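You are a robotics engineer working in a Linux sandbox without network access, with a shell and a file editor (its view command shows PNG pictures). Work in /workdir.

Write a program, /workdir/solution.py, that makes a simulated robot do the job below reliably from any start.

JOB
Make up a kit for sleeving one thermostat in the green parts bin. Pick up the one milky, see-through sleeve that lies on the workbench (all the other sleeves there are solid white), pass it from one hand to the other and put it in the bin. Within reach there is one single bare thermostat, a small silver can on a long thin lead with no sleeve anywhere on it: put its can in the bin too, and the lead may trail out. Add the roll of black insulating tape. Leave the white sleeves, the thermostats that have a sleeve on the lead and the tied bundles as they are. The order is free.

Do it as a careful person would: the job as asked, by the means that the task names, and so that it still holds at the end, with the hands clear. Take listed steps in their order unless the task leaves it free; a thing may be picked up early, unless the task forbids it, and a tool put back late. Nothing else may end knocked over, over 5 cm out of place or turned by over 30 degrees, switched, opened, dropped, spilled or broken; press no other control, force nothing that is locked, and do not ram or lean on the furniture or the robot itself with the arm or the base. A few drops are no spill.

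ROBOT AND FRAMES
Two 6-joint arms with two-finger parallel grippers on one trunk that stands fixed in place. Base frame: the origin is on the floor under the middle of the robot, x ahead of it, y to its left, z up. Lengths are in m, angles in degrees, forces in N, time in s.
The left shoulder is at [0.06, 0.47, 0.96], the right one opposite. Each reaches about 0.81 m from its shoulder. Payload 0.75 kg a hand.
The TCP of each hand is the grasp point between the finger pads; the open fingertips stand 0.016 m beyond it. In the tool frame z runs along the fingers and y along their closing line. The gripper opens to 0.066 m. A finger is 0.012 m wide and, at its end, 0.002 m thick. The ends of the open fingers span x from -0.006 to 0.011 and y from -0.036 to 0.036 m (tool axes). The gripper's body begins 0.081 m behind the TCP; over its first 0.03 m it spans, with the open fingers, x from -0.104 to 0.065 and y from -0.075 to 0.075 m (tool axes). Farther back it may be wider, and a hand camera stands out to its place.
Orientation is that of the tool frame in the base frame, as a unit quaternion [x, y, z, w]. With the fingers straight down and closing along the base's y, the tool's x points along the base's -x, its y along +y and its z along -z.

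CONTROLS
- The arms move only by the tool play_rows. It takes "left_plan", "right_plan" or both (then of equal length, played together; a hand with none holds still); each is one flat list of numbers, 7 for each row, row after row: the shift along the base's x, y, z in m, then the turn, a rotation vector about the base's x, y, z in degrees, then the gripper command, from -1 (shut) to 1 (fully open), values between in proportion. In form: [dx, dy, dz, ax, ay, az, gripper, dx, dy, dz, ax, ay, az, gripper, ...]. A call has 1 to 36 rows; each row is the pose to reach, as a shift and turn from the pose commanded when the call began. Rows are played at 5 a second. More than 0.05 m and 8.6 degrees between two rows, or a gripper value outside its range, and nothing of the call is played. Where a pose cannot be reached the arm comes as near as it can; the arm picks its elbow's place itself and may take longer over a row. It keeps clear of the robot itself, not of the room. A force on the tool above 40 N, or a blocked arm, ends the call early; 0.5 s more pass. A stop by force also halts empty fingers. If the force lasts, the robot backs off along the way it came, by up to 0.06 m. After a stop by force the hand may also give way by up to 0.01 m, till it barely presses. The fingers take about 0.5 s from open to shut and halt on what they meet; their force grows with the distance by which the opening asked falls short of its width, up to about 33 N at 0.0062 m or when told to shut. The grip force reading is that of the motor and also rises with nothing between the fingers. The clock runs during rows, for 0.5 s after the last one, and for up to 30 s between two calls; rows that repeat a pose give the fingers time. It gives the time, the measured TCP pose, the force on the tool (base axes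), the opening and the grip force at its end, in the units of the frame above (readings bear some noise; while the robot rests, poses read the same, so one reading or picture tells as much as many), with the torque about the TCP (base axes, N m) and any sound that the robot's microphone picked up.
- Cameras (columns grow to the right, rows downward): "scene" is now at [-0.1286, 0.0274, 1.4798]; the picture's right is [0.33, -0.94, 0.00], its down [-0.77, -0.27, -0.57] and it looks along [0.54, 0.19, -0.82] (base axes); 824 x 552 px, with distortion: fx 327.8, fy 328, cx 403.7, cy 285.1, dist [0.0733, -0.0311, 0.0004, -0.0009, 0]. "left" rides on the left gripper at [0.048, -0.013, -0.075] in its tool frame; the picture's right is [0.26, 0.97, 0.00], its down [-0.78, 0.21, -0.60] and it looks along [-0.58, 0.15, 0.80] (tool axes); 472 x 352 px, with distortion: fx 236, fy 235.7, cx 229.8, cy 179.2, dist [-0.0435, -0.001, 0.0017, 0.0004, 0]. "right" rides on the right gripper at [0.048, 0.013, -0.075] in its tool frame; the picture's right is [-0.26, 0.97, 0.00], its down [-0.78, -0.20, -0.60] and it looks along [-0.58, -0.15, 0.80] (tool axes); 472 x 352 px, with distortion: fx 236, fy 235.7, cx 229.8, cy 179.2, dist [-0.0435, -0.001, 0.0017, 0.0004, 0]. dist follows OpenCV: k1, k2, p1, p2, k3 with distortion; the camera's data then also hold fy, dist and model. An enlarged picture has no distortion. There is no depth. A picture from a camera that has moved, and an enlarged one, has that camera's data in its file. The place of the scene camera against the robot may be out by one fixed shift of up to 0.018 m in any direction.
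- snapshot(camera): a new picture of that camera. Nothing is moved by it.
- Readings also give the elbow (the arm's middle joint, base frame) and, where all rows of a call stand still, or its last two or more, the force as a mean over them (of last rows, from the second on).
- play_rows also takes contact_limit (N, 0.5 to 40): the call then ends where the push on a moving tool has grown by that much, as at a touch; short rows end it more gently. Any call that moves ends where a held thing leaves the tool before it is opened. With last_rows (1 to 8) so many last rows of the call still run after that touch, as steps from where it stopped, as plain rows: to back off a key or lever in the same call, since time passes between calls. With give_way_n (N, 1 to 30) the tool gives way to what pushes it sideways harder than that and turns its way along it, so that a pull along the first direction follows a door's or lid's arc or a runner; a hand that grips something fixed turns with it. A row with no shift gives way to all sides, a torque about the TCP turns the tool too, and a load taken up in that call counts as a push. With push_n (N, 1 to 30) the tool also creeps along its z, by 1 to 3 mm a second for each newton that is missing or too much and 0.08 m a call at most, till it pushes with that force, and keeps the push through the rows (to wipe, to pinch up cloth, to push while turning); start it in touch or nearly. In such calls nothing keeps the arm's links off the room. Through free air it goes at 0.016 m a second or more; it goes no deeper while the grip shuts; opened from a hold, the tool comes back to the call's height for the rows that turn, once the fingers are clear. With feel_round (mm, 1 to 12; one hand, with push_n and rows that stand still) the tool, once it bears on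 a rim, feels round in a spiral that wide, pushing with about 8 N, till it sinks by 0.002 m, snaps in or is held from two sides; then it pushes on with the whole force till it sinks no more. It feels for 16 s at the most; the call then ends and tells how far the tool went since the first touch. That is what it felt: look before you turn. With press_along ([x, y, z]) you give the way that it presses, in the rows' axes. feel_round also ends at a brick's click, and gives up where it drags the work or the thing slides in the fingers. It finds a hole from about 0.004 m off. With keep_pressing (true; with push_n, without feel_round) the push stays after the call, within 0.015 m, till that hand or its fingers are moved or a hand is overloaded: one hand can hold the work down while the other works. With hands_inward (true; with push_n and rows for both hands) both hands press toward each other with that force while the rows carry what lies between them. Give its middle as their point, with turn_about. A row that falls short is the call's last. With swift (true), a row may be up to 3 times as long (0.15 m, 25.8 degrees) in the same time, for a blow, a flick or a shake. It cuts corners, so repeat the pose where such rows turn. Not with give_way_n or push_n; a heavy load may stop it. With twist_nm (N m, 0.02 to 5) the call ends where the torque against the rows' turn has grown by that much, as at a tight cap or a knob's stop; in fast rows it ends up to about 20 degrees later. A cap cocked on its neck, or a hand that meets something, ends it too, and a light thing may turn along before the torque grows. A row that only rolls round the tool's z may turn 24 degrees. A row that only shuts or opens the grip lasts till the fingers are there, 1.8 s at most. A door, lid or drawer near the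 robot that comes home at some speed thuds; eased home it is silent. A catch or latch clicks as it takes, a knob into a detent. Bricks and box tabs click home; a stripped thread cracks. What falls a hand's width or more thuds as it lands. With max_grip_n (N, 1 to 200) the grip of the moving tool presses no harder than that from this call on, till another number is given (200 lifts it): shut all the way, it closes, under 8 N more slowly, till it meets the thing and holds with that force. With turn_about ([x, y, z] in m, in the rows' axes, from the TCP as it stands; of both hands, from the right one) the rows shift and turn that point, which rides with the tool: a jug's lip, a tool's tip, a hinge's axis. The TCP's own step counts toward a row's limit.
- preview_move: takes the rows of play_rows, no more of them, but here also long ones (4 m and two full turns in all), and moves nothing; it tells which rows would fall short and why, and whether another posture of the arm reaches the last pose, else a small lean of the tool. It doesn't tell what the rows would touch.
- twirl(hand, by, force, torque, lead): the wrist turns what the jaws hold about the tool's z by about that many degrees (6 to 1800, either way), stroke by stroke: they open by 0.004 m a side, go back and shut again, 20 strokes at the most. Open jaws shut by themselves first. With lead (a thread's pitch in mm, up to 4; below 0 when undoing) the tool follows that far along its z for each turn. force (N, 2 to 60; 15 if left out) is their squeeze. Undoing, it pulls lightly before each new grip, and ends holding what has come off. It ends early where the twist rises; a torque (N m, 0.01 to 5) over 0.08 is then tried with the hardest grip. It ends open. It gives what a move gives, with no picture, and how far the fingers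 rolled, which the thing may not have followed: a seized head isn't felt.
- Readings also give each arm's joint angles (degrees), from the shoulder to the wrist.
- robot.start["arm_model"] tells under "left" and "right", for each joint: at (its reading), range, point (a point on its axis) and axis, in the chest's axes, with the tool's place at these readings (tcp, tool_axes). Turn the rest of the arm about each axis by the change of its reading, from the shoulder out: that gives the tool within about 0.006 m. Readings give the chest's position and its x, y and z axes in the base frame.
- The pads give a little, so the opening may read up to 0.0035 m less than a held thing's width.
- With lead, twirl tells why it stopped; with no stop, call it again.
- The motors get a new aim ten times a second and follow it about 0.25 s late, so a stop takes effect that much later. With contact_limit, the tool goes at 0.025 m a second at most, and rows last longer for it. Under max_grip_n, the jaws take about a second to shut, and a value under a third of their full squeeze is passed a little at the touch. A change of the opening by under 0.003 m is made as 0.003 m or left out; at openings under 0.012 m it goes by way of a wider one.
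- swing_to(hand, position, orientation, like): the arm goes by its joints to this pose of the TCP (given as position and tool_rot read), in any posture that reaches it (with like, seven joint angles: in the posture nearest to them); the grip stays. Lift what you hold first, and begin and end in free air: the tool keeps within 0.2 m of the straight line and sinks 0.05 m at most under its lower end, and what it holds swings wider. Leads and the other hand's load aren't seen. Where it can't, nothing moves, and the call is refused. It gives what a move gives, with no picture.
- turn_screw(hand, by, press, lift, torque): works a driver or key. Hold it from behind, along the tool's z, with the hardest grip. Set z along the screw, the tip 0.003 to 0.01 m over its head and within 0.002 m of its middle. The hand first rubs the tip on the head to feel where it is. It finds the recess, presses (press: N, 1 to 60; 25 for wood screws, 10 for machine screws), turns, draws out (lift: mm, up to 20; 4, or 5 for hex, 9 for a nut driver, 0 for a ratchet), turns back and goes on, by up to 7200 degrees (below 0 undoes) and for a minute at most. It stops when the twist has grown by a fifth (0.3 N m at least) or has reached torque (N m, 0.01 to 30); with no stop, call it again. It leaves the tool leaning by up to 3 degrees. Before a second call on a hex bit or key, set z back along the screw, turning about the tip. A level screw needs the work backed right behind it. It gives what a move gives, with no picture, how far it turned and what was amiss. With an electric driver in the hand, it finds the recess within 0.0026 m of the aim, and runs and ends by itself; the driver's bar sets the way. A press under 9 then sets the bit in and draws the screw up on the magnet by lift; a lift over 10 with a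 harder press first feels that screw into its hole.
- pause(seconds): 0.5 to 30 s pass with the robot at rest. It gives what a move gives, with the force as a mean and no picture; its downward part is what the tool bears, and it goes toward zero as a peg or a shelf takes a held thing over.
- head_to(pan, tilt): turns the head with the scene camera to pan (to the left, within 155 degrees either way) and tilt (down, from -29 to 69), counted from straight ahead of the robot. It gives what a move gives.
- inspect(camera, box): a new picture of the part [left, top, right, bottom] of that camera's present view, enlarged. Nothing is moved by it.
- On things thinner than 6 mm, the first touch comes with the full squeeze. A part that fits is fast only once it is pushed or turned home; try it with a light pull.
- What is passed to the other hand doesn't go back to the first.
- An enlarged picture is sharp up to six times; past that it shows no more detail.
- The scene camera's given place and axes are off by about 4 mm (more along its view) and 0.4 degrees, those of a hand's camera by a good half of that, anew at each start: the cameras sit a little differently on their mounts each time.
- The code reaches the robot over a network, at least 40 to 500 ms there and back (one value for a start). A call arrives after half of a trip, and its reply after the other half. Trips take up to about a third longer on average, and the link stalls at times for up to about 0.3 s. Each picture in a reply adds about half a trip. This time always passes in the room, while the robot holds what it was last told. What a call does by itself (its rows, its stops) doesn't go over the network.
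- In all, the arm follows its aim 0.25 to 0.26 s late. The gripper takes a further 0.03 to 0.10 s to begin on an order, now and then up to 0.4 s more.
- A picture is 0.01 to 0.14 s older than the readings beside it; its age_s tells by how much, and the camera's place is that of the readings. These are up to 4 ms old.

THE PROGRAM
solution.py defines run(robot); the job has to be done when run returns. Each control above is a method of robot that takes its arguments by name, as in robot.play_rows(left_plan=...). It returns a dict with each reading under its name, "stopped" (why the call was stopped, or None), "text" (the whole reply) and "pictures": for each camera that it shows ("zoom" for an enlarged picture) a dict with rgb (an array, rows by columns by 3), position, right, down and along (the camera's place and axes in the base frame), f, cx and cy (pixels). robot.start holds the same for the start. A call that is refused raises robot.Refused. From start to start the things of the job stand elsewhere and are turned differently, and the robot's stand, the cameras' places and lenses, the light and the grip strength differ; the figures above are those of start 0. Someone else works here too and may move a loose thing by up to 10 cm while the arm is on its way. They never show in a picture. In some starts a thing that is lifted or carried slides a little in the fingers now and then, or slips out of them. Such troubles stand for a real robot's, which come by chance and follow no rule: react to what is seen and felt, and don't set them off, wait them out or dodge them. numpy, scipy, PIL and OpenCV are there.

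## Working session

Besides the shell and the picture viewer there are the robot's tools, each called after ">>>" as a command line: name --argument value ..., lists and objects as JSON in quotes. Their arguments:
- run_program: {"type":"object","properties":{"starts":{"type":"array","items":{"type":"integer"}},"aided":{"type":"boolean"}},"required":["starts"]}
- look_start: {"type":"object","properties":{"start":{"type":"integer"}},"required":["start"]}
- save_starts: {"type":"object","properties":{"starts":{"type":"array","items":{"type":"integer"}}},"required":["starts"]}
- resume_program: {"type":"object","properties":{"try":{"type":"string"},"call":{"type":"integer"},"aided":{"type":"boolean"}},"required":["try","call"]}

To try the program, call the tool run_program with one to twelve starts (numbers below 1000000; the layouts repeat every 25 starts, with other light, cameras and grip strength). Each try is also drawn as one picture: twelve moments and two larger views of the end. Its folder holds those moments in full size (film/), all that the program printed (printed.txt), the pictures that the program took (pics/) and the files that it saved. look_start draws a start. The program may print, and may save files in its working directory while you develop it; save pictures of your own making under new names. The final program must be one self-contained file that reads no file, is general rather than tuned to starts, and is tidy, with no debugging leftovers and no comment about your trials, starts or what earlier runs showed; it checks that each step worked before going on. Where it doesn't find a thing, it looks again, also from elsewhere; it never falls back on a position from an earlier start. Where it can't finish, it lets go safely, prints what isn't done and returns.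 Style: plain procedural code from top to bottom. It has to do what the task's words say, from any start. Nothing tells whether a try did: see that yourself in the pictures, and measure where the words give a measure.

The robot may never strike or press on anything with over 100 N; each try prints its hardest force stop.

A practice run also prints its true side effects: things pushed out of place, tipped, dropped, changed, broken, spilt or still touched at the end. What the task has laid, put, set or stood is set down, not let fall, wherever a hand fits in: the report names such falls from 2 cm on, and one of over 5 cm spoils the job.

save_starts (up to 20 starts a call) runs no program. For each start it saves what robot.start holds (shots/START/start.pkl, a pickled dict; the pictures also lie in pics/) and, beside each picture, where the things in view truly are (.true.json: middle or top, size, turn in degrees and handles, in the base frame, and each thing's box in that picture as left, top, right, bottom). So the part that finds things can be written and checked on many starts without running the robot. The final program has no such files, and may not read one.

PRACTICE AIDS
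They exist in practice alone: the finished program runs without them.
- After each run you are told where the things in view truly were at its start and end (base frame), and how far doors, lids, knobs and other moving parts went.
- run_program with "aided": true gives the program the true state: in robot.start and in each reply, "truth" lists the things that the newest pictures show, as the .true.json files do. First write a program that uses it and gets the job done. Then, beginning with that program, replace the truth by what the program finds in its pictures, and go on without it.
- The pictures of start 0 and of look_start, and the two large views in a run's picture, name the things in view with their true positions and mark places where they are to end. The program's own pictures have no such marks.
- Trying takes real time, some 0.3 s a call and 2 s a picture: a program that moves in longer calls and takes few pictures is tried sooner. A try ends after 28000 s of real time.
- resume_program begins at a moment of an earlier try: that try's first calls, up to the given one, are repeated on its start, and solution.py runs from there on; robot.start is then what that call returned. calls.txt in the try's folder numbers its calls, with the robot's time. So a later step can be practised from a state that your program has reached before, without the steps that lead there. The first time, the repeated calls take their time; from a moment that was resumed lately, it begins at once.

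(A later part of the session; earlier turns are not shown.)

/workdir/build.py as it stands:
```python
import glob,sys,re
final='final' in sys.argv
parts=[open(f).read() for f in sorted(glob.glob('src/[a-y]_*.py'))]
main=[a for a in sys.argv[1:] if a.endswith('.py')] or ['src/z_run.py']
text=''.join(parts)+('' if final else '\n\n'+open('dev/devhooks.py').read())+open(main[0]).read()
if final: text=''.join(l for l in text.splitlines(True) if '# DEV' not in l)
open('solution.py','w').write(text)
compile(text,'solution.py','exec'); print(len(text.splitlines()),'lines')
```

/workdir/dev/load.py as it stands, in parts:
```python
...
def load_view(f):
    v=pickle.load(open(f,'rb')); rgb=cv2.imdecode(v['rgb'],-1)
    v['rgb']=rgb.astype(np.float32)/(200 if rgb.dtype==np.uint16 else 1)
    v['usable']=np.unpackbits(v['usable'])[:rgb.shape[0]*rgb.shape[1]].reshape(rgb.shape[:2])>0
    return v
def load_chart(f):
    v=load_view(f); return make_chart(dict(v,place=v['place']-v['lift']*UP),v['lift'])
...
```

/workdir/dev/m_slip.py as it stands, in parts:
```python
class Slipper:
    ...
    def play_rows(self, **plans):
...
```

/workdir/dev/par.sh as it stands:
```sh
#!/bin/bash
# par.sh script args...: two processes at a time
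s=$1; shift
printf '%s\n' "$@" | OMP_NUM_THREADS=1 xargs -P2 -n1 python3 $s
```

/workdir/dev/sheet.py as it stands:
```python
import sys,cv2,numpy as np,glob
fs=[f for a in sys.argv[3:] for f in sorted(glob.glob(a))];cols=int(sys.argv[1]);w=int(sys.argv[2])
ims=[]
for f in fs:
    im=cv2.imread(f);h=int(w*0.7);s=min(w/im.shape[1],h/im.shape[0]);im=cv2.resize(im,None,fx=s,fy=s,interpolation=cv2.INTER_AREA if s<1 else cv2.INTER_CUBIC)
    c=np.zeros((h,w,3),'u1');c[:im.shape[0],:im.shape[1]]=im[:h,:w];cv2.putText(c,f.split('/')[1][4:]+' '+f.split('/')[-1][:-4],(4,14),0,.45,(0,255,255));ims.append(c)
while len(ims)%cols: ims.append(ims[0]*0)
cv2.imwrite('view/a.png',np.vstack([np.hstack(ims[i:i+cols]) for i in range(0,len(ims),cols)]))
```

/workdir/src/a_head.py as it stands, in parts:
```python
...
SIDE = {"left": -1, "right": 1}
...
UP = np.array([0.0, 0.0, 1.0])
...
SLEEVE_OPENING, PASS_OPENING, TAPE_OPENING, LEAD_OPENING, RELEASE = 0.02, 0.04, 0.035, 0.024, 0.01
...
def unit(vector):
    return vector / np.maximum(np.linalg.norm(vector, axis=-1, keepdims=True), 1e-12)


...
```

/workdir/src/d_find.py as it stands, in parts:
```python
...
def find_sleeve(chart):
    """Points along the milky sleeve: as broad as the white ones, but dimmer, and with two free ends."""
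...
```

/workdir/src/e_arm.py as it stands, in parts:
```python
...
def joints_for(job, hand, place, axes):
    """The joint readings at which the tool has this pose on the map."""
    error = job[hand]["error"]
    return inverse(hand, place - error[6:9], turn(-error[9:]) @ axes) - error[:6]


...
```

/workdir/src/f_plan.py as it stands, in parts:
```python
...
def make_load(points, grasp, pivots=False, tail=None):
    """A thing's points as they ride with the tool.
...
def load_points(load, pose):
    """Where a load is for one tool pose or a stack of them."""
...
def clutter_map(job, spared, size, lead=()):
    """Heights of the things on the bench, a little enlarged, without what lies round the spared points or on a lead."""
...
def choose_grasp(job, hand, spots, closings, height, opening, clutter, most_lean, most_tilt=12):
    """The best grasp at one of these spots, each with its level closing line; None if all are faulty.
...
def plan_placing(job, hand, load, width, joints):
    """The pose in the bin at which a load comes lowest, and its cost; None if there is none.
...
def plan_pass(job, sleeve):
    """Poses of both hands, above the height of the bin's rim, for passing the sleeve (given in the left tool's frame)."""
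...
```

View /workdir/view/a.png

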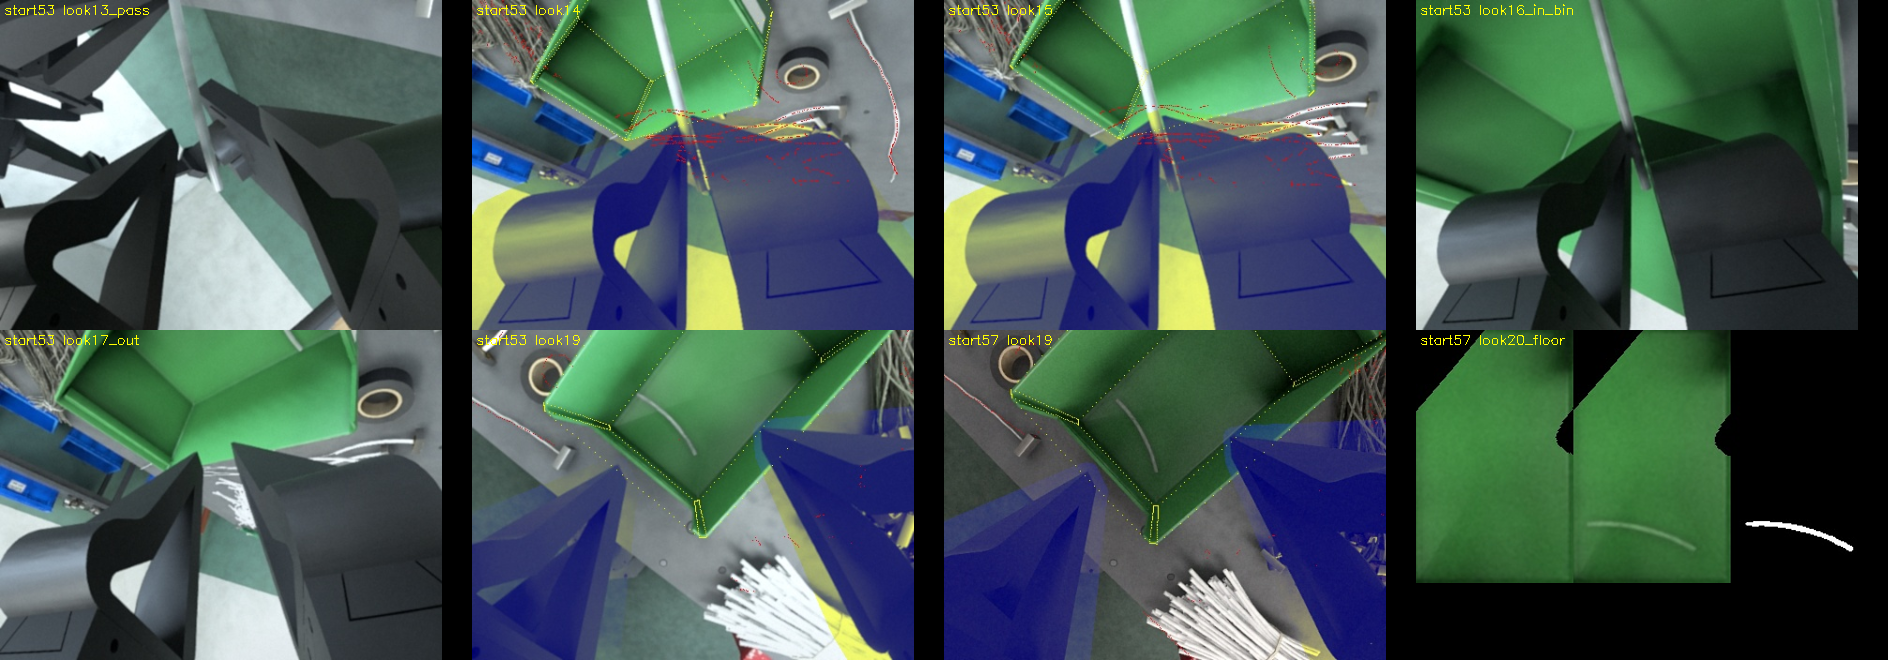

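```bash
cd /workdir && cat > dev/t40.py <<'E'
import glob,re,sys
for d in sorted(glob.glob('runs/02[0-9]_start*')):
    try: L=open(d+'/notes.txt').read().splitlines()
    except: continue
    name=None; out=[]
    for i,l in enumerate(L):
        if l.startswith('====='): name=l.split()[1]
        if l.startswith('placing'): pl=l
        if l.startswith('move') and ' True ' in l and i+1<len(L) and L[i+1].startswith('grip') and L[i+1].split()[3]!='0':
            out.append(f"{name[:5]} {l.split()[1]} {re.findall(r'\[[^]]*\]',l)[0]} F{l.split()[-1]} {pl[pl.index('low'):]}")
    print(d[5:], ' | '.join(out))
E
python3 dev/t40.py | cut -c1-260; grep -l "let fall" runs/*/* 2>/dev/null | head
```

```text
020_start11 milky right [1.  0.8 0.2] F7 low -7 mean 23 | bare left [-1.7 -2.   3.4] F7 low -1 mean 19
020_start12 bare left [-0.4  0.3  2. ] F8 low -7 mean 40
020_start13 bare left [ 0.6 -1.6  2. ] F9 low 18 mean 46
020_start16 bare left [ 0.1 -1.8  2.2] F7 low -7 mean 24
020_start17 bare left [-0.3 -0.3  1.8] F7 low -7 mean 35
020_start18 bare left [-1.4 -1.6 -0.6] F10 low -7 mean 25
020_start19 bare left [-0.3 -2.2  0.1] F9 low -7 mean 30
020_start20 bare left [ 0.1 -2.1  2.8] F7 low -7 mean 27
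020_start21 bare left [ 0.  -1.2  2.5] F8 low -5 mean 21
020_start9 bare left [-1.6 -1.4  1. ] F6 low 0 mean 24
021_start11 tape right [2.6 1.  6.5] F22 low 0 mean 10 | milky right [ 2.6 -0.3  4. ] F9 low -7 mean 23 | bare left [-1.  -1.6  2.1] F6 low -7 mean 23 | bare left [1.7 0.1 2.2] F16 low 15 mean 23
021_start13 tape left [ 0.9 -0.7  6.2] F10 low 10 mean 36 | milky right [3.  0.6 7.5] F28 low -4 mean 22 | bare left [ 0.4 -2.1  0.7] F6 low -4 mean 22 | bare left [-0.1 -0.8  1.1] F7 low 9 mean 17
021_start21 tape left [-0.5 -1.1  2.1] F33 low 9 mean 36 | milky right [0.7 3.5 5.4] F10 low -7 mean 23 | bare left [ 0.6 -1.7  2.8] F7 low -7 mean 23 | bare left [1.1 1.  0.9] F33 low 9 mean 17
021_start22 tape left [ 0.901  0.187 -0.094] F28 low 11 mean 38 | milky right [2.1 1.6 9.8] F29 low -7 mean 28 | bare left [-0.5 -0.5  2. ] F6 low -7 mean 28 | bare left [-1.3  0.6 -1.6] F7 low 9 mean 17
021_start23 tape left [ 1.9  2.8 -0.1] F32 low 12 mean 40 | milky right [1.1 0.6 4.1] F22 low -7 mean 23 | bare left [ 0.2 -1.2  2.8] F8 low -7 mean 23 | bare left [-0.1 -0.1  1. ] F8 low -5 mean 3
021_start24 tape left [-0.3 -0.7  1.5] F17 low 14 mean 39 | milky right [-1.5  4.1 10.9] F10 low -4 mean 24 | bare left [-0.421  0.095  0.495] F6 low -4 mean 24 | bare left [-0.431 -0.072  0.776] F5 low 9 mean 17
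021_start25 tape left [-1.3 -0.4  1.7] F5 low 17 mean 42 | milky right [1.1 0.5 3.4] F7 low -6 mean 21 | bare left [ 1.9 -1.7  2.6] F7 low -6 mean 21 | bare left [ 3.4 -0.9  2.2] F10 low 9 mean 17
021_start26 tape left [1.4 2.5 1. ] F14 low 18 mean 44 | milky right [1.7 0.3 3.3] F10 low -7 mean 30 | bare left [ 0.7 -1.3  0.9] F7 low -7 mean 30 | bare left [1.7 1.3 1.9] F9 low 9 mean 17
021_start27 tape left [1.4 0.3 4.2] F16 low 0 mean 24 | milky right [2.3 1.4 8.8] F12 low -7 mean 40 | bare left [-0.1 -1.   2. ] F6 low -7 mean 40 | bare left [-0.414 -0.654  0.239] F7 low -5 mean 3
021_start43 tape left [0.8 1.2 1.9] F31 low 12 mean 37 | milky right [1.6 1.2 6.4] F32 low -0 mean 26 | bare left [-0.9 -1.1  0.8] F7 low -0 mean 26 | bare left [0.8 1.8 1.4] F10 low 9 mean 17
022_start11 bare left [-1.9 -0.7  2.2] F6 low 9 mean 17
022_start13 bare left [-0.2 -2.   1.1] F11 low 9 mean 17 | bare left [0.6 0.8 1. ] F7 low -10 mean -2
022_start16 bare left [-1.3 -2.   1.5] F7 low -10 mean -2 | bare left [ 0.3 -0.2  3.2] F8 low -10 mean -2
022_start17 bare left [ 0.5 -2.3  4.5] F7 low -10 mean -2 | bare left [2.9 1.7 0.5] F7 low -10 mean -2
022_start26 bare left [ 0.195 -0.587 -0.107] F7 low -10 mean -2 | bare left [ 0.6 -0.3  1.4] F8 low -10 mean -2
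022_start27 bare left [-0.95  -0.466  0.734] F5 low -10 mean -2 | bare left [2.2 0.9 1.4] F6 low -10 mean -2
023_start28 milky right [-0.2  3.9  8.7] F27 low -8 mean 32 top 66 | tape left [ 0.9 -0.4  1.3] F8 low 20 mean 49 top 78 | bare left [-0.8 -1.5  1.4] F7 low 20 mean 49 top 78 | bare left [-0.8 -2.7  4.7] F11 low 10 mean 18 top 26
023_start29 milky right [1.1 3.2 7.8] F7 low -8 mean 21 top 43 | tape left [-1.9 -0.6  1.9] F6 low 16 mean 43 top 70 | bare left [ 0.  -0.5  1.9] F6 low 16 mean 43 top 70 | bare left [ 0.8 -0.   2.3] F28 low -4 mean 4 top 12
023_start31 milky right [ 1.9 -2.7  1.8] F9 low -9 mean 20 top 39 | tape right [ 2.  -1.4  3. ] F8 low 0 mean 12 top 23 | bare left [-0.9 -1.3  1.8] F7 low 0 mean 12 top 23 | bare left [-2.3 -2.   1.7] F30 low 7 mean 15 top 23
023_start33 tape left [ 1.4 -0.9  1.7] F36 low 2 mean 26 top 51 | bare left [ 0.4 -1.2  1.8] F7 low 2 mean 26 top 51 | bare left [-0.5 -0.6 -1.6] F31 low 10 mean 18 top 26
023_start36 milky right [0.  5.6 8.4] F11 low -9 mean 19 top 37 | tape right [ 1.4 -0.9  1.4] F34 low 0 mean 14 top 28 | bare left [-1.3 -0.3  1. ] F7 low 0 mean 14 top 28 | bare left [ 0.175 -0.129  0.367] F26 low 15 mean 23 top 31
023_start41 milky right [1.5 2.3 7.1] F10 low -9 mean 19 top 37 | bare left [-0.2 -0.8  1.5] F6 low 3 mean 24 top 45 | bare left [ 1.2  1.7 -0.1] F29 low -9 mean -1 top 7 | tape left [ 1.6  2.1 -1.1] F15 low 21 mean 51 top 81
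023_start42 milky right [ 0.9  3.6 10.7] F25 low -9 mean 31 top 64 | tape left [ 1.  -0.4  1.1] F29 low 20 mean 49 top 78 | bare left [-0.  -1.5  3.1] F7 low 20 mean 49 top 78 | bare left [-0.7 -1.1  1.7] F26 low 10 mean 18 top 26
023_start52 milky right [ 0.2  4.3 11.2] F11 low -9 mean 31 top 64 | tape left [0.834 0.636 0.316] F17 low 3 mean 25 top 47 | bare left [-0.4 -1.   2.1] F6 low 3 mean 25 top 47 | bare left [-1.   0.1  0.3] F5 low 10 mean 18 top 26
024_start30 milky right [1.2 2.5 8. ] F23 low -9 mean 30 top 64 | tape left [1.2 2.3 0.8] F29 low 18 mean 47 top 77 | bare left [-2.  -1.5  1.8] F6 low 18 mean 47 top 77 | bare left [ 1.7 -0.1  2. ] F7 low -4 mean 4 top 12
024_start32 milky right [-0.2  1.8  7.2] F12 low -9 mean 33 top 69 | tape left [-1.4 -1.6  1.2] F17 low 8 mean 29 top 49 | bare left [-0.9  0.1  1.3] F12 low 8 mean 29 top 49 | bare left [ 1.2  1.6 -2.1] F28 low -9 mean -1 top 7
024_start33 milky right [1.4 3.3 9.9] F8 low -7 mean 21 top 40 | tape left [ 0.9 -0.2  2.5] F34 low 14 mean 40 top 65 | bare left [-1.1  0.5  1.4] F7 low 14 mean 40 top 65 | bare left [1.3 1.3 0.6] F5 low -9 mean -1 top 7
024_start34 milky right [0.9 0.6 5.4] F13 low -9 mean 21 top 42 | tape left [ 1.   0.1 -1.2] F10 low 17 mean 47 top 76 | bare left [-0.2 -2.1  1.2] F8 low 17 mean 47 top 76 | bare left [-0.4  0.7  1.6] F7 low -9 mean -1 top 7
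024_start35 milky right [-0.8  4.7 10.3] F23 low -9 mean 32 top 67 | tape left [-0.1  0.2 -1. ] F27 low 5 mean 26 top 48 | bare left [-0.705 -0.375  0.224] F6 low 5 mean 26 top 48 | bare left [-1.4 -1.7  2.3] F26 low -9 mean -1 top 7
024_start37 milky right [2.2 1.6 5.8] F5 low -4 mean 24 top 44 | tape left [0.7 0.6 1.6] F19 low 13 mean 38 top 63 | bare left [-1.3 -1.6  0.9] F5 low 13 mean 38 top 63 | bare left [0.3 0.4 2.3] F23 low 10 mean 18 top 26
024_start38 milky right [1.7 0.9 6. ] F7 low -6 mean 22 top 42 | tape left [-0.289  0.711  0.77 ] F27 low 13 mean 39 top 65 | bare left [-0.937 -0.398  0.113] F9 low 13 mean 39 top 65 | bare left [-0.245 -0.001  0.247] F8 low 10 mean 18 top 26
024_start41 milky right [1.  1.6 7.3] F9 low -9 mean 18 top 36 | tape right [ 1.  -1.2  2. ] F29 low 0 mean 26 top 52 | bare left [-0.2 -1.3  3.3] F7 low 0 mean 26 top 52 | bare left [1.2 0.1 1.7] F9 low -9 mean -1 top 7
025_start39 milky right [1.  2.2 6.8] F15 low -9 mean 12 top 37 | tape right [-2.1  1.6  0.5] F7 low 0 mean 11 top 21 | bare left [ 0.2 -1.1  0.5] F7 low 0 mean 11 top 21
025_start40 tape left [ 2.9 -0.8  0.6] F20 low 15 mean 39 top 63 | bare left [ 0.  -0.3  1.7] F8 low 15 mean 39 top 63
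025_start44 tape right [1.6 3.  1.2] F13 low 0 mean 22 top 44 | bare left [-1.4 -1.6  1. ] F7 low 0 mean 22 top 44 | milky right [1.8 0.2 1.9] F7 low -5 mean 22 top 41
025_start45 milky right [2.1 1.6 6. ] F11 low -9 mean 17 top 35 | tape right [ 0.3 -0.1  2.1] F9 low 0 mean 10 top 21 | bare left [-1.2 -1.3  0.7] F6 low 0 mean 10 top 21 | bare left [2.1 0.3 0.3] F27 low -4 mean 4 top 12
025_start46 milky right [1.9 3.2 6.2] F7 low -8 mean 20 top 40 | tape left [-0.192  0.019  0.73 ] F33 low 12 mean 37 top 62 | bare left [-1.2 -1.2  1.1] F6 low 12 mean 37 top 62 | bare left [0.9 0.2 2.1] F10 low 10 mean 18 top 26 | bare left [0.9 1.6 1.8] F32 
025_start47 milky right [ 2.3 -0.8  5.1] F27 low -6 mean 27 top 52 | tape left [ 0.1 -2.7 -0.2] F31 low 6 mean 35 top 64 | bare left [-1.5 -0.4  0.8] F7 low 6 mean 35 top 64 | bare left [ 0.5  2.  -2.6] F9 low -9 mean -1 top 7
025_start48 bare left [ 0.4 -1.1  2.2] F7 low 15 mean 46 top 76
025_start49 tape left [1.8 1.3 0.8] F4 low 11 mean 35 top 60 | bare left [-0.2 -0.5  1.2] F6 low 11 mean 35 top 60
026_start53 milky right [-0.7  3.7  8.2] F28 low -9 mean 31 top 65 | tape left [ 1.2  1.4 -1.3] F26 low 23 mean 53 top 84 | tape left [ 0.316 -0.575 -0.552] F32 low 20 mean 49 top 78 | bare left [ 0.008 -0.661  0.919] F7 low 20 mean 49 top 78 | bare left [-0.5
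026_start55 milky right [-0.8  2.3  5.2] F27 low -9 mean 31 top 64 | tape left [1.3 0.9 1.6] F7 low 19 mean 48 top 78 | bare left [ 1.1 -2.2  1.2] F6 low 19 mean 48 top 78 | bare left [-1.2 -0.8  2. ] F28 low 10 mean 18 top 26
026_start56 milky right [ 1.  -1.9  0.4] F19 low -9 mean 18 top 36 | tape left [-0.5 -0.5  2.2] F8 low 21 mean 51 top 80 | bare left [0.4 0.  2.9] F7 low 21 mean 51 top 80 | bare left [ 1.1 -1.1 -0.7] F31 low -9 mean -1 top 7
026_start57 milky right [-0.2  2.5  8. ] F9 low -9 mean 32 top 68 | tape left [ 2.2 -0.7  3.6] F31 low 3 mean 24 top 44 | bare left [ 0.1 -1.7  1.6] F10 low 3 mean 24 top 44 | bare left [ 1.1 -0.7  1.8] F30 low -8 mean 0 top 8
026_start61 milky right [2.4 1.4 5.8] F9 low -9 mean 18 top 36 | tape right [2.3 1.3 6.5] F31 low 0 mean 13 top 27 | bare left [-0.1 -1.2  3.5] F6 low 0 mean 13 top 27 | bare left [ 1.6 -0.9  2.7] F28 low 23 mean 31 top 39
026_start64 milky right [0.5 1.4 5.3] F7 low -9 mean 19 top 37 | tape right [0.282 0.159 0.583] F6 low 0 mean 15 top 30 | bare left [-0.3 -0.9  1.5] F6 low 0 mean 15 top 30 | bare left [ 0.3  0.1 -2.4] F12 low -4 mean 4 top 12
```

```bash
cd /workdir && sed -n 55,75p runs/026_start53/calls.txt | cut -c1-250; ls runs/026_start53/film; ls dev
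```

```text
55 129.5 s play_rows
56 129.6 s snapshot
57 134.3 s play_rows
58 134.5 s snapshot
59 136.4 s play_rows
60 141.6 s play_rows
61 141.8 s snapshot
62 147.7 s play_rows
63 147.8 s inspect
64 148.0 s inspect
65 148.2 s inspect
66 148.4 s inspect
67 151.7 s play_rows
68 159.0 s play_rows
69 159.1 s snapshot
70 174.8 s play_rows
71 176.3 s play_rows
72 183.1 s play_rows
73 183.2 s snapshot
74 185.2 s play_rows
75 185.4 s snapshot
00_0s.png
01_14s.png
02_32s.png
03_67s.png
04_94s.png
05_114s.png
06_142s.png
07_185s.png
08_232s.png
09_294s.png
10_350s.png
11_414s.png
after_slip.py
base.py
ctl.py
devhooks.py
ed.py
feas.py
floors.pkl
geo.py
id1.py
id2.py
id3.py
id4.py
keep_018.py
kin.py
load.py
m1.py
m2.py
m_slip.py
m_slip_main.py
m_thermo.py
mkslip.sh
o1.py
o2.py
par.sh
peeps.pkl
pnp.py
reg.pkl
sheet.py
src_021
t1.py
t10.py
t11.py
t12.py
t13.py
t14.py
t15.py
t16.py
t17.py
t18.py
t19.py
t2.py
t20.py
t3.py
t30.py
t31.py
t32.py
t33.py
t34.py
t35.py
t36.py
t37.py
t38.py
t39.py
t4.py
t40.py
t5.py
t6.py
t7.py
t8.py
t9.py
x1.py
x2.py
x3.py
```

```bash
cd /workdir && cat > solution.py <<'E'
import numpy as np, cv2
def show(robot, tag):
    r = robot.snapshot(camera="right")
    t = [x for x in r.get("truth", []) if "milky" in str(x)]
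    print(tag, r.get("right_position"), r.get("right_opening"), t)
    cv2.imwrite(tag + ".jpg", r["pictures"]["right"]["rgb"][..., ::-1])
def run(robot):
    show(robot, "a")
    g = 2 * 0.0154 / 0.066 - 1
    r = robot.play_rows(right_plan=([0.0] * 6 + [g]) * 3); print(r["text"][-300:])
    show(robot, "b")
    robot.pause(seconds=1)
    show(robot, "c")
E
```

```text
(no output)
```

>>> resume_program --try "026_start53" --call 58 --aided true

```text
start 53: the program ran to its end; ended at 139 s after 5 calls; force stops 0; side effects: milky sleeve was let fall 4 cm into its place; picture: runs/027_start53/film.png
truly, at the start (base frame, m): milky sleeve middle [0.574, 0.14, 0.782], turned -90.0 degrees; green parts bin middle [0.63, -0.02, 0.842], turned -90.0 degrees; thermostat middle [0.667, 0.164, 0.789], turned -104.0 degrees; insulating tape middle [0.516, 0.137, 0.789], turned -163.0 degrees; half-sleeved thermostat middle [0.452, 0.071, 0.789], turned 4.0 degrees; sleeved thermostat middle [0.488, 0.227, 0.789], turned -102.0 degrees; lead wire middle [0.44, 0.303, 0.782]; half-fitted sleeve middle [0.432, 0.313, 0.782], turned 84.0 degrees; sleeved thermostat middle [0.522, 0.243, 0.789], turned -82.0 degrees; sleeved thermostat middle [0.513, 0.286, 0.789], turned -76.0 degrees; fitted sleeve middle [0.541, 0.225, 0.785], turned 5.0 degrees; sleeved thermostat middle [0.501, 0.329, 0.789], turned -90.0 degrees; sleeved thermostat middle [0.539, 0.272, 0.789], turned -130.0 degrees; wide sleeve bundle middle [0.478, -0.328, 0.809], turned -90.0 degrees; fitted sleeve middle [0.576, 0.253, 0.785], turned 12.0 degrees; fitted sleeve middle [0.587, 0.248, 0.788], turned -20.0 degrees
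truly, at the end (base frame, m): milky sleeve middle [0.58, -0.002, 0.789], turned 84.0 degrees; green parts bin middle [0.63, -0.02, 0.843], turned -90.0 degrees; thermostat middle [0.667, 0.164, 0.789], turned -104.0 degrees; insulating tape middle [0.516, 0.137, 0.789], turned -163.0 degrees; half-sleeved thermostat middle [0.452, 0.071, 0.789], turned 4.0 degrees; fitted sleeve middle [0.541, 0.225, 0.785], turned 5.0 degrees; sleeved thermostat middle [0.488, 0.227, 0.789], turned -102.0 degrees; lead wire middle [0.744, 0.172, 0.783]; fitted sleeve middle [0.587, 0.248, 0.788], turned -20.0 degrees; sleeved thermostat middle [0.522, 0.243, 0.789], turned -82.0 degrees; fitted sleeve middle [0.576, 0.253, 0.785], turned 12.0 degrees; lead wire middle [0.72, 0.227, 0.782]; sleeved thermostat middle [0.539, 0.272, 0.789], turned -130.0 degrees; fitted sleeve middle [0.567, 0.29, 0.785], turned 0.0 degrees; thermostat bundle middle [0.84, -0.204, 0.837], turned -90.0 degrees; sleeved thermostat middle [0.513, 0.286, 0.789], turned -76.0 degrees
a None None [{'name': 'milky sleeve', 'centre': [0.579, -0.013, 0.823], 'size': [0.099, 0.011, 0.005], 'yaw': 93.0, 'tilt': 62, 'foot_top_z': [0.783, 0.864]}]
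.2
right_joint angles: [46.1, 61.6, 0.0, 36.8, -18.8, 48.3, -12.6]
right_elbow: [0.2629, -0.259, 1.05]
right joints allow a turn about the tool's z of: [180.0, -160.0]
chest position: [0.0001, 0.0001, 0.9602]
chest axes: [[1.0, 0.0, 0.0], [0.0, 1.0, 0.0], [0.0, 0.0, 1.0]]
head pan, tilt: [5.9, 44.9]
b None None [{'name': 'milky sleeve', 'centre': [0.566, -0.001, 0.789], 'size': [0.099, 0.011, 0.005], 'yaw': 84.0, 'tilt': 149, 'foot_top_z': [0.784, 0.794]}]
c None None [{'name': 'milky sleeve', 'centre': [0.579, -0.002, 0.789], 'size': [0.099, 0.011, 0.005], 'yaw': 84.0, 'tilt': 50, 'foot_top_z': [0.784, 0.795]}]
```

```bash
cd /workdir && cat > solution.py <<'E'
import numpy as np, cv2
def show(robot, tag, q=None):
    r = robot.snapshot(camera="right")
    t = [(x["centre"], x["foot_top_z"]) for x in r.get("truth", []) if "milky" in str(x)]
    print(tag, q and (q["right_position"], q["right_opening"], q["right_grip_force"], q["stopped"]), t)
    cv2.imwrite(tag + ".jpg", r["pictures"]["right"]["rgb"][..., ::-1])
def run(robot):
    show(robot, "a", robot.pause(seconds=0.5))
    for n in (8, 4, 2, 1):
        show(robot, "n%d" % n, robot.play_rows(right_plan=([0.0] * 6 + [-1.0]) * 3, max_grip_n=n))
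    g = 2 * 0.0154 / 0.066 - 1
    show(robot, "b", robot.play_rows(right_plan=([0.0] * 6 + [g]) * 3, max_grip_n=200))
    robot.pause(seconds=1)
E
```

```text
(no output)
```

>>> resume_program --try "026_start53" --call 58 --aided true

```text
start 53: the program ran to its end; ended at 145 s after 13 calls; force stops 0; side effects: milky sleeve was let fall 3 cm into its place; picture: runs/028_start53/film.png
truly, at the start (base frame, m): milky sleeve middle [0.574, 0.14, 0.782], turned -90.0 degrees; green parts bin middle [0.63, -0.02, 0.842], turned -90.0 degrees; thermostat middle [0.667, 0.164, 0.789], turned -104.0 degrees; insulating tape middle [0.516, 0.137, 0.789], turned -163.0 degrees; half-sleeved thermostat middle [0.452, 0.071, 0.789], turned 4.0 degrees; sleeved thermostat middle [0.488, 0.227, 0.789], turned -102.0 degrees; lead wire middle [0.44, 0.303, 0.782]; half-fitted sleeve middle [0.432, 0.313, 0.782], turned 84.0 degrees; sleeved thermostat middle [0.522, 0.243, 0.789], turned -82.0 degrees; sleeved thermostat middle [0.513, 0.286, 0.789], turned -76.0 degrees; fitted sleeve middle [0.541, 0.225, 0.785], turned 5.0 degrees; sleeved thermostat middle [0.501, 0.329, 0.789], turned -90.0 degrees; sleeved thermostat middle [0.539, 0.272, 0.789], turned -130.0 degrees; wide sleeve bundle middle [0.478, -0.328, 0.809], turned -90.0 degrees; fitted sleeve middle [0.576, 0.253, 0.785], turned 12.0 degrees; fitted sleeve middle [0.587, 0.248, 0.788], turned -20.0 degrees
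truly, at the end (base frame, m): milky sleeve middle [0.574, -0.009, 0.79], turned 80.0 degrees; green parts bin middle [0.63, -0.02, 0.843], turned -90.0 degrees; thermostat middle [0.667, 0.164, 0.789], turned -104.0 degrees; insulating tape middle [0.516, 0.137, 0.789], turned -163.0 degrees; half-sleeved thermostat middle [0.452, 0.071, 0.789], turned 4.0 degrees; fitted sleeve middle [0.541, 0.225, 0.785], turned 5.0 degrees; sleeved thermostat middle [0.488, 0.227, 0.789], turned -102.0 degrees; lead wire middle [0.744, 0.172, 0.783]; fitted sleeve middle [0.587, 0.248, 0.788], turned -20.0 degrees; sleeved thermostat middle [0.522, 0.243, 0.789], turned -82.0 degrees; fitted sleeve middle [0.576, 0.253, 0.785], turned 12.0 degrees; lead wire middle [0.72, 0.227, 0.782]; sleeved thermostat middle [0.539, 0.272, 0.789], turned -130.0 degrees; fitted sleeve middle [0.567, 0.29, 0.785], turned 0.0 degrees; sleeved thermostat middle [0.513, 0.286, 0.789], turned -76.0 degrees; thermostat bundle middle [0.84, -0.204, 0.837], turned -90.0 degrees
a ([0.5796, 0.0012, 0.8455], 0.0034, 20.9, None) [([0.579, -0.013, 0.823], [0.783, 0.863])]
n8 ([0.58, 0.0018, 0.845], 0.0039, 9.0, None) [([0.579, -0.013, 0.823], [0.783, 0.863])]
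n4 ([0.5798, 0.0021, 0.8446], 0.0042, 4.9, None) [([0.579, -0.013, 0.823], [0.783, 0.862])]
n2 ([0.5792, 0.0012, 0.84], 0.0037, 1.4, None) [([0.577, -0.016, 0.82], [0.783, 0.857])]
n1 ([0.5792, 0.0012, 0.8398], 0.0037, 1.4, None) [([0.577, -0.016, 0.82], [0.783, 0.856])]
b ([0.579, 0.001, 0.8396], 0.0158, 0.1, None) [([0.563, -0.008, 0.788], [0.784, 0.792])]
```

```bash
cd /workdir && python3 build.py >/dev/null && cat dev/load.py dev/t36.py; grep -h "^placing right" runs/026_start*/notes.txt | head -20
```

```text
import glob,pickle,time,json,sys,os
for f in sorted(glob.glob('/workdir/src/[a-y]_*.py')): exec(compile(open(f).read(),f,'exec'))
np.set_printoptions(precision=3,suppress=True,linewidth=200)
def note(*a): print(*[np.round(x,3) if isinstance(x,(float,np.ndarray,np.floating)) else x for x in a])
def fake_job(f):
    D=pickle.load(open(f,'rb'))
    ch=make_chart(stitch([as_view(p) for p in D['tiles']]))
    off=ch['bin'][0]-D['b']-[.58,-.02,.78]
    job={'chart':ch,'reading':{'left_opening':0.,'right_opening':0.}}
    for h in SIDE: job[h]={'error':np.r_[np.zeros(6),off,np.zeros(3)],'load':np.zeros((0,3))}
    return job
LOGS=['runs/006_start0/log.pkl']+['runs/007_start%d/log.pkl'%n for n in (10,14,11,3)]

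def load_view(f):
    v=pickle.load(open(f,'rb')); rgb=cv2.imdecode(v['rgb'],-1)
    v['rgb']=rgb.astype(np.float32)/(200 if rgb.dtype==np.uint16 else 1)
    v['usable']=np.unpackbits(v['usable'])[:rgb.shape[0]*rgb.shape[1]].reshape(rgb.shape[:2])>0
    return v
def load_chart(f):
    v=load_view(f); return make_chart(dict(v,place=v['place']-v['lift']*UP),v['lift'])
def keep_floor(*a): pass
exec(open('dev/load.py').read())
import re
for run in sys.argv[1:]:
    f=sorted(glob.glob(run+'/chart*.pkl'))
    ch=load_chart(f[0]); E=load_view(f[-1])['errors']
    job={'chart':ch,'reading':{'left_opening':0.003,'right_opening':0.066},'contents':np.zeros((225,140))}
    for h in SIDE: job[h]={'error':E[h],'load':None}
    sleeve=find_sleeve(ch)
    ends = np.array([5, 5, 35, 35])
    closings = np.cross(UP, unit(sleeve[ends + 2] - sleeve[ends - 2])) * np.array([[1], [-1], [1], [-1]])
    g=choose_grasp(job,'left',sleeve[ends],closings,0.0,SLEEVE_OPENING,clutter_map(job,sleeve,0.005),44)
    load=make_load(sleeve,g[0],True)
    p=plan_pass(job,load['points'])
    print(run,ch['bin'][0],None if p is None else [(p[h][0].round(3),p[h][1][:,2].round(2),joints_for(job,h,*p[h]).round()) for h in SIDE],flush=True)
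placing right 0.0485 [-52.9  23.5  62.5  34.7  14.7  66.6] low -9 mean 31 top 65
placing right 0.04794 [-61.2  17.6  62.5  30.3  13.8  65. ] low -9 mean 31 top 64
placing right 0.01439 [-52.2  29.8  41.5  12.1  11.2 123.4] low -9 mean 18 top 36
placing right 0.05191 [-58.5  10.7  64.9  33.6  15.3  61.9] low -9 mean 32 top 68
placing right 0.01482 [-57.5  21.9  41.7   8.1   8.4 125.1] low -9 mean 18 top 36
placing right 0.01242 [-15.8  30.2  31.1  12.8  17.1  63.5] low 0 mean 11 top 22
placing right 0.0218 [-52.4  19.3  44.3  12.8   6.7 124.2] low 0 mean 22 top 44
placing right 0.01295 [-10.8  27.   30.1  15.7  16.6  60.9] low 0 mean 11 top 21
placing right 0.02133 [ -62.1   -8.    45.     1.8   -0.8 -105.1] low 5 mean 24 top 44
placing right 0.0136 [-43.2  32.   35.2   3.7  14.6  77. ] low 0 mean 13 top 27
placing right 0.01394 [-55.6  27.1  42.3   9.4  10.  123.5] low -9 mean 19 top 37
placing right 0.01722 [-63.7  26.4  40.2   7.6  11.1  92.8] low 1 mean 17 top 33
placing right 0.01534 [-56.8  30.   40.1   8.4  13.8  74.9] low 0 mean 15 top 31
placing right 0.01548 [-49.5  25.9  39.1  12.1  11.8  83.5] low 0 mean 15 top 30
```

```bash
cd /workdir && cat > dev/t41.py <<'E'
exec(open('dev/load.py').read())
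for run in sys.argv[1:]:
    f=sorted(glob.glob(run+'/chart*.pkl'))
    ch=load_chart(f[0]); E=load_view(f[-1])['errors']
    job={'chart':ch,'reading':{'left_opening':0.003,'right_opening':0.066},'contents':np.zeros((225,140))}
    for h in SIDE: job[h]={'error':E[h],'load':None}
    _n=note; note=lambda *a:None
    sleeve=find_sleeve(ch)
    ends = np.array([5, 5, 35, 35])
    closings = np.cross(UP, unit(sleeve[ends + 2] - sleeve[ends - 2])) * np.array([[1], [-1], [1], [-1]])
    g=choose_grasp(job,'left',sleeve[ends],closings,0.0,SLEEVE_OPENING,clutter_map(job,sleeve,0.005),52,30)
    load=make_load(sleeve,g[0],True)
    p=plan_pass(job,load['points'])
    note=_n
    load=make_load(load_points(load,p['left']),p['right'],True)
    J=joints_for(job,'right',*p['right'])
    print(run, ch['bin'][0], load['points'][[0,20,40]])
    for GIVE in (0.009,0.02,0.035):
        q=plan_placing(job,'right',load,0.0034,J); print('  ',GIVE, joints_for(job,'right',*q[0]).round())
    print('  tip only'); q=plan_placing(job,'right',dict(load,points=np.array([[0,0,.016],[0,0,.015]]),pivots=False),0.0034,J); print('  ', joints_for(job,'right',*q[0]).round())
E
bash dev/par.sh dev/t41.py runs/026_start53 runs/026_start57 runs/026_start56 runs/024_start34 2>&1 | cut -c1-200
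```

```text
runs/026_start57 [0.592 0.029 0.78 ] [[ 0.071  0.     0.044]
 [ 0.03   0.     0.016]
 [-0.018  0.     0.002]]
placing right 0.053 [-61.897  12.405  65.424  31.119  16.804  63.276] low -9 mean 33 top 68
   0.009 [ 51.  60.  39. -17.  52.  -2.]
placing right 0.041 [-50.711  28.484  60.424  31.207  23.478  59.098] low -20 mean 25 top 65
   0.02 [ 50.  63.  36. -12.  46.  -0.]
placing right 0.037 [-53.418  31.     58.831  28.774  25.895  59.001] low -23 mean 23 top 64
   0.035 [49. 63. 37. -6. 45. -4.]
  tip only
placing right 0.05 [-79.339 -11.535  58.98   28.448   5.712 184.697] low 41 mean 41 top 42
   [  53.   61.   36.  -21.   65. -123.]
runs/026_start53 [ 0.626 -0.018  0.78 ] [[ 0.071 -0.     0.045]
 [ 0.03  -0.     0.016]
 [-0.018  0.     0.002]]
placing right 0.048 [-53.172  23.116  62.051  33.803  14.473  67.018] low -9 mean 31 top 64
   0.009 [ 45.  63.  36. -16.  49. -14.]
placing right 0.035 [-52.632  18.969  57.245  29.898  17.247  57.177] low -20 mean 23 top 61
   0.02 [44. 62. 37. -9. 49. -9.]
placing right 0.032 [-53.195  24.044  56.316  27.317  20.879  57.466] low -23 mean 22 top 60
   0.035 [ 43.  63.  36.  -3.  48. -13.]
  tip only
placing right 0.048 [-78.53  -12.75   57.568  25.758   4.645 184.444] low 39 mean 40 top 40
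   [  45.   60.   39.  -15.   61. -134.]
runs/026_start56 [ 0.592 -0.06   0.78 ] [[ 0.071  0.     0.045]
 [ 0.03   0.     0.016]
 [-0.018  0.     0.002]]
placing right 0.014 [-54.452  30.344  39.943  13.142  12.613 128.068] low -9 mean 17 top 34
   0.009 [ 43.  58.  45.   1.  60. -88.]
placing right 0.006 [-66.786  35.976  42.278   6.56   13.276  98.853] low -20 mean 14 top 40
   0.02 [ 42.  61.  37.   6.  69. -61.]
placing right -0.005 [-64.566  36.391  31.865   4.319  15.994  86.708] low -35 mean 2 top 31
   0.035 [ 41.  62.  37.  10.  68. -51.]
  tip only
placing right 0.021 [-65.906  47.499  28.374   1.494  21.694  87.757] low 10 mean 10 top 10
   [ 40.  64.  36.  17.  67. -55.]
runs/024_start34 [ 0.574 -0.012  0.78 ] [[ 0.071  0.     0.045]
 [ 0.03   0.     0.016]
 [-0.018  0.     0.002]]
placing right 0.017 [-55.188  36.664  44.384  20.961  15.464 111.763] low -8 mean 20 top 40
   0.009 [ 46.  62.  37.  -1.  58. -67.]
placing right 0.016 [-49.782  36.555  46.153  24.073  13.943  78.039] low -20 mean 17 top 46
   0.02 [ 46.  62.  37.  -5.  57. -31.]
placing right 0.018 [-53.285  35.899  44.115  21.698  14.857 112.756] low -6 mean 21 top 40
   0.035 [ 46.  62.  37.  -2.  58. -68.]
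  tip only
placing right 0.038 [-46.961  31.64   45.186  24.976  12.334 114.144] low 27 mean 27 top 28
   [ 46.  62.  36.  -7.  58. -67.]
```

```bash
cd /workdir && awk '/===== tape 0/,/===== bare/' runs/026_start61/notes.txt | grep -v "^   ->" | cut -c1-170; grep -n "stop" runs/026_start61/calls.txt; grep -h "^area" runs/02[3-6]_start*/notes.txt | awk '{print $2,$3}' | sort -n | tr '\n' ';'
```

```text
===== tape 0 154.5
grasp left [7 0 0] 0.0004885 0 0
placing left 0.05528 [ -77.4    9.1   90.3   59.1  -22.4 -108.1] low 30 mean 62 top 94
grasp left [17  0  0] 0.001043 0 0
placing left 0.06586 [-78.8   2.3  97.3  63.2 -34.5  62.2] low 37 mean 69 top 101
grasp right [ 17 -20   6] 0.01063 0 0
placing right 0.01242 [-15.8  30.2  31.1  12.8  17.1  63.5] low 0 mean 11 top 22
grasp right [13 24  0] 0.008043 0 0
placing right 0.0218 [-52.4  19.3  44.3  12.8   6.7 124.2] low 0 mean 22 top 44
grip right 173.2 0.035 0.0351 0 None
travel right 0.16 0.018
move right 180.6 [0.698 0.399 0.518] [-0.534 -0.295 -0.375] 0.0351 False F 9
look right True [ 0.4 -3.1  0.1] [-0.191  0.215 -0.678] [3.  1.5 1.7] 185/381 28/28
tape seen [-18.2  -1.1   0. ]
move right 188 [-0.1 -1.3  0. ] [-0.344  0.344  0.115] 0.0351 False F 14
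chart -> 22 [ 0.593 -0.135  0.78 ] 0.533 -0.003574
===== tape 1 188
grasp left [7 0 0] 0.0004886 0 0
placing left 0.05511 [ -76.9    9.5   90.2   58.6  -22.6 -107.1] low 30 mean 62 top 94
grasp left [17  0  0] 0.001043 0 0
placing left 0.06691 [-75.6   6.3  97.2  61.9 -25.2  86.4] low 38 mean 71 top 103
grasp right [ 17 -20   6] 0.01064 0 0
placing right 0.01295 [-10.8  27.   30.1  15.7  16.6  60.9] low 0 mean 11 top 21
grasp right [17 20 -6] 0.01296 0 0
placing right 0.02133 [ -62.1   -8.    45.     1.8   -0.8 -105.1] low 5 mean 24 top 44
grip right 205.8 0.035 0.0351 0 None
travel right 0.16 0.018
move right 214.3 [-1.6 -0.3  0.2] [-0.078 -0.378 -0.061] 0.0351 False F 9
look right True [ 6.2 -1.4 -0.4] [ 0.19  -0.654 -0.84 ] [3.  2.2 2.2] 214/378 0/0
travel right 0 0.018
move right 216.2 [-0.1 -1.   0.2] [ 0.137 -0.168 -0.207] 0.0351 False F 31
look right True [ 7.6  0.1 -0.7] [-0.263 -0.175 -0.075] [2.3 2.6 2.3] 87/159 0/0
move right 218.9 [2.4 2.3 0.5] [-0.126 -0.055 -0.108] 0.0351 True F 37
grip right 220.4 0 0.0138 32.7 None
placing right 0.0136 [-43.2  32.   35.2   3.7  14.6  77. ] low 0 mean 13 top 27
travel right 0.16 0.006421
move right 228.9 [ -2.8  -4.3 -17.2] [-1.2  1.1  0.5] 0.0138 False F 27
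look right True [0.906 0.38  0.328] [ 0.274 -0.183  0.271] [2.5 3.4 3. ] 32/63 94/94
travel right 0 0.018
move right 230.9 [ 0.  -0.8 -4.3] [-0.451  0.31  -0.044] 0.0132 False F 34
look right True [-1.4  0.6  1.1] [-0.028 -0.576 -0.31 ] [1.2 3.8 2.4] 75/128 54/63
move right 235.6 [2.3 1.3 6.5] [ 0.633 -0.601 -0.393] 0.0132 True F 31
grip right 237.5 0.0252 0.0252 0.1 None
move right 242.3 [ 0.5 -0.2 -3.5] [-0.034 -0.111 -0.104] 0.0252 False F 35
move right 247.6 [-2.7  0.4  0.9] [ 1.8 -0.  -0.3] 0.0252 False F 14
chart -> 30 [ 0.593 -0.135  0.78 ] 0.5294 -0.003574
grip right 251 0.066 0.066 0.1 None
travel right 0.16 0.018
move right 261.8 [ 2.4  0.7 -0.5] [-0.3 -2.2 -0.1] 0.066 False F 36
look right True [-0.7  5.5 -2.1] [-0.2 -0.5  1.2] [2.1 0.7 0.9] 217/378 224/236
area 2623 True
===== bare thermostat 0 261.8
0 False;0 False;0 False;0 False;0 False;0 False;0 False;0 False;0 False;0 False;0 False;0 False;0 False;0 False;0 False;0 False;0 False;0 False;0 False;0 False;0 True;0 True;0 True;0 True;0 True;0 True;0 True;0 True;0 True;0 True;207 False;264 True;278 True;314 True;374 True;427 True;443 True;445 True;446 True;446 True;448 True;453 True;456 True;456 True;460 True;464 True;465 True;473 True;477 True;486 True;487 True;492 True;494 True;505 True;507 True;512 True;517 True;522 True;531 True;535 True;535 True;538 True;538 True;539 True;590 True;603 True;605 True;608 True;623 True;625 True;626 True;627 True;638 True;642 True;660 True;669 True;696 True;709 True;729 True;732 True;971 True;1699 True;2510 False;2517 True;2623 True;2659 True;2659 True;2681 True;2688 True;2698 True;2718 True;2721 True;2775 True;2783 True;2791 True;2838 True;2841 False;2846 True;2902 True;2913 True;2916 True;2950 True;3122 True;3150 True;3205 True;3227 True;3296 True;3536 True;3603 True;3720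 True;3878 True;4704 True;
```

```bash
cd /workdir && grep -c "^area 0 True" runs/02[3-6]_start*/notes.txt | grep -v ":0"; for d in runs/02[4-6]_start*; do awk -v d=$d '/^=====/{n=$2} /^area/{printf "%s %s %s %s\n", d,n,$2,$3}' $d/notes.txt; done | grep -v " 0 False" | awk '{a[$2]=a[$2]" "$3 ($4=="True"?"":"F")} END{for(k in a)print k,a[k]}'; cat dev/ed.py
```

```text
runs/025_start46/notes.txt:9
runs/026_start53/notes.txt:1
tape  2838 2950 2775 2916 2902 2659 2681 2721 2688 2659 2791 2698 2517 3122 2841F 2783 0 2913 3150 1699 2718 2623 2846
bare  608 669 696 626 638 531 443 278 207F 494 0 0 0 0 0 0 0 0 0 642 264 732 623 590 627 625
milky  486 522 538 505 477 507 456 464 374 971 535 456 448 446 445 512 453 517 492
def sub(f,a,b):
    f='/workdir/src/'+f; s=open(f).read(); assert s.count(a)==1,(f,s.count(a),a); open(f,'w').write(s.replace(a,b))
```

```bash
cd /workdir && awk '/===== tape 0/,/===== bare/' runs/026_start53/notes.txt | grep -v "^   ->" | cut -c1-170; python3 dev/sheet.py 4 472 runs/026_start53/look2[1-9]*.jpg runs/026_start53/look3[0-3]*.jpg
```

```text
===== tape 0 159
grasp left [6 0 0] 6.113e-05 0 0
placing left 0.04452 [-67.5  15.8  77.9  47.5  -2.8 -89.6] low 21 mean 50 top 79
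grasp left [16  0  0] 0.001478 0 0
placing left 0.04754 [-57.3   4.7  72.4  46.   -9.8  83.6] low 16 mean 45 top 74
grasp right [ 18 -24  12] 0.8682 0.1278 0.00579
grasp right [ 17  24 -12] 0.8542 0.1241 0.007
move right 174.8 [ 0.6  0.2 -0.3] [-0.229 -0.    -0.229] 0.0658 False F 13
grip left 176.3 0.035 0.0347 0.1 None
travel left 0.16 0.018
move left 183.1 [-1.  -1.  -0.3] [0.14  0.096 0.156] 0.0347 False F 8
look left True [-0.9  1.5 -0.6] [0.417 0.308 0.107] [1.5 1.5 1.7] 342/483 100/100
tape seen [2.9 1.  0. ]
travel left 0 0.018
move left 185.2 [-0.6 -1.5  1.5] [ 0.068  0.166 -0.113] 0.0347 False F 8
look left True [-0.026 -0.162 -0.081] [ 0.043 -0.05   0.056] [1.9 1.4 1.8] 172/263 78/78
tape seen [2.8 1.  0. ]
move left 188.2 [-1.3 -1.5 -2.2] [ 0.164  0.069 -0.133] 0.0347 True F 10
grip left 189.8 0 0.0133 21.2 None
move left 192 [-1.1 -2.1 -1.9] [-0.119  0.194 -0.501] 0.0133 False F 10
placing left 0.04694 [-63.   21.2  78.5  52.   -1.1 -89.2] low 23 mean 53 top 84
travel left 0.16 0.018
move left 201.9 [-1.8  3.5 -4.6] [-0.069 -0.213  0.633] 0.0133 False F 28
look left True [ 0.1 -2.2  1.9] [-0.646 -0.681 -0.553] [3.4 2.7 2.9] 0/42 191/191
travel left 0 0.018
move left 204.1 [ 0.6  1.5 -0.6] [-0.198 -0.081  0.084] 0.0133 False F 31
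look left True [ 0.237 -0.015  0.562] [ 0.036 -0.089 -0.06 ] [3.9 2.7 3. ] 0/106 169/169
move left 208.5 [ 1.2  1.4 -1.3] [-0.004  0.07   0.131] 0.0133 True F 26
grip left 210.1 0.0253 0.0255 0.1 None
move left 214.6 [ 0.7 -2.7 -1.3] [-0.324  0.105 -0.279] 0.0255 False F 35
move left 221.6 [-0.4  0.2  4.3] [0.229 0.115 0.115] 0.0253 False F 10
chart -> 28 [ 0.626 -0.018  0.78 ] -0.02834 -0.007768
grip right 224.4 0.066 0.0658 0 None
travel right 0.16 0.018
move right 231.6 [ 0.1 -0.2  3. ] [0.533 0.105 0.195] 0.0658 False F 22
look right True [-0.395  0.434  0.656] [-0.152 -0.382  0.165] [1.1 0.8 0.8] 278/493 265/265
area 0 True
===== tape 1 231.6
grasp left [7 0 0] 0.0003092 0 0
placing left 0.04513 [-67.8  23.3  77.9  47.3  -3.4 -90.4] low 21 mean 50 top 79
grasp left [15  0  0] 0.001636 0 0
placing left 0.0486 [-57.8   2.1  73.1  45.5 -12.   82.8] low 17 mean 46 top 75
grasp right [28 24 12] 0.611 0.07362 0.01176
grasp right [ 18  24 -12] 0.6132 0.07157 0.01788
move right 246.5 [-1.4 -0.5 -0.6] [-0.458 -0.229 -0.344] 0.0658 False F 13
grip left 247.9 0.035 0.0354 0 None
travel left 0.16 0.018
move left 254.8 [1.4 0.2 1.4] [ 0.155 -0.2    0.052] 0.0354 False F 8
look left True [-2.3 -0.4 -1.2] [0.169 0.32  0.485] [1.6 1.8 2.2] 338/485 79/79
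tape seen [3.2 0.3 0. ]
travel left 0 0.018
move left 257 [0.1 0.1 2.1] [ 0.069 -0.216 -0.154] 0.0354 False F 8
look left True [ 0.575  0.147 -0.296] [0.097 0.05  0.055] [1.4 1.8 2.2] 83/190 57/57
tape seen [3.  0.8 0. ]
move left 260 [ 0.5  1.  -0.3] [ 0.042  0.059 -0.022] 0.0354 True F 8
grip left 261.6 0 0.013 21.3 None
move left 263.8 [ 1.1  1.3 -1.5] [ 0.278  0.401 -0.269] 0.013 False F 10
placing left 0.04358 [-67.3  16.1  77.2  48.1  -2.4 -90.2] low 20 mean 49 top 78
travel left 0.16 0.018
move left 274 [-0.5 -0.3 -3.5] [-0.059  0.327  0.282] 0.013 False F 21
look left True [ 0.011 -0.837  0.665] [-0.117 -0.306 -0.23 ] [3.4 2.7 3.2] 0/92 200/200
travel left 0 0.018
move left 276.2 [-0.3  1.7  2.8] [-0.293 -0.468  0.148] 0.013 False F 27
look left True [-6.   0.2  4.8] [0.006 0.487 0.093] [2.7 3.  2.7] 0/82 115/115
move left 281.1 [ 0.316 -0.575 -0.552] [-0.     0.116  0.452] 0.0129 True F 32
grip left 282.7 0.0249 0.0249 0.2 None
move left 287.2 [-1.5 -1.4 -1. ] [-0.212 -0.145 -0.209] 0.0249 False F 31
move left 294.2 [0.8 0.2 3.1] [0.344 0.344 0.115] 0.0249 False F 13
chart -> 38 [ 0.623 -0.016  0.78 ] -0.4145 -0.007768
grip right 297.2 0.066 0.0658 0.1 None
travel right 0.16 0.018
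move right 304.4 [ 1.  -0.  -1.2] [0.465 0.16  0.166] 0.0658 False F 28
look right True [-0.057  0.454  0.542] [-0.075 -0.014 -0.055] [1.  0.7 0.8] 178/430 268/268
area 2913 True
===== bare thermostat 0 304.4
```

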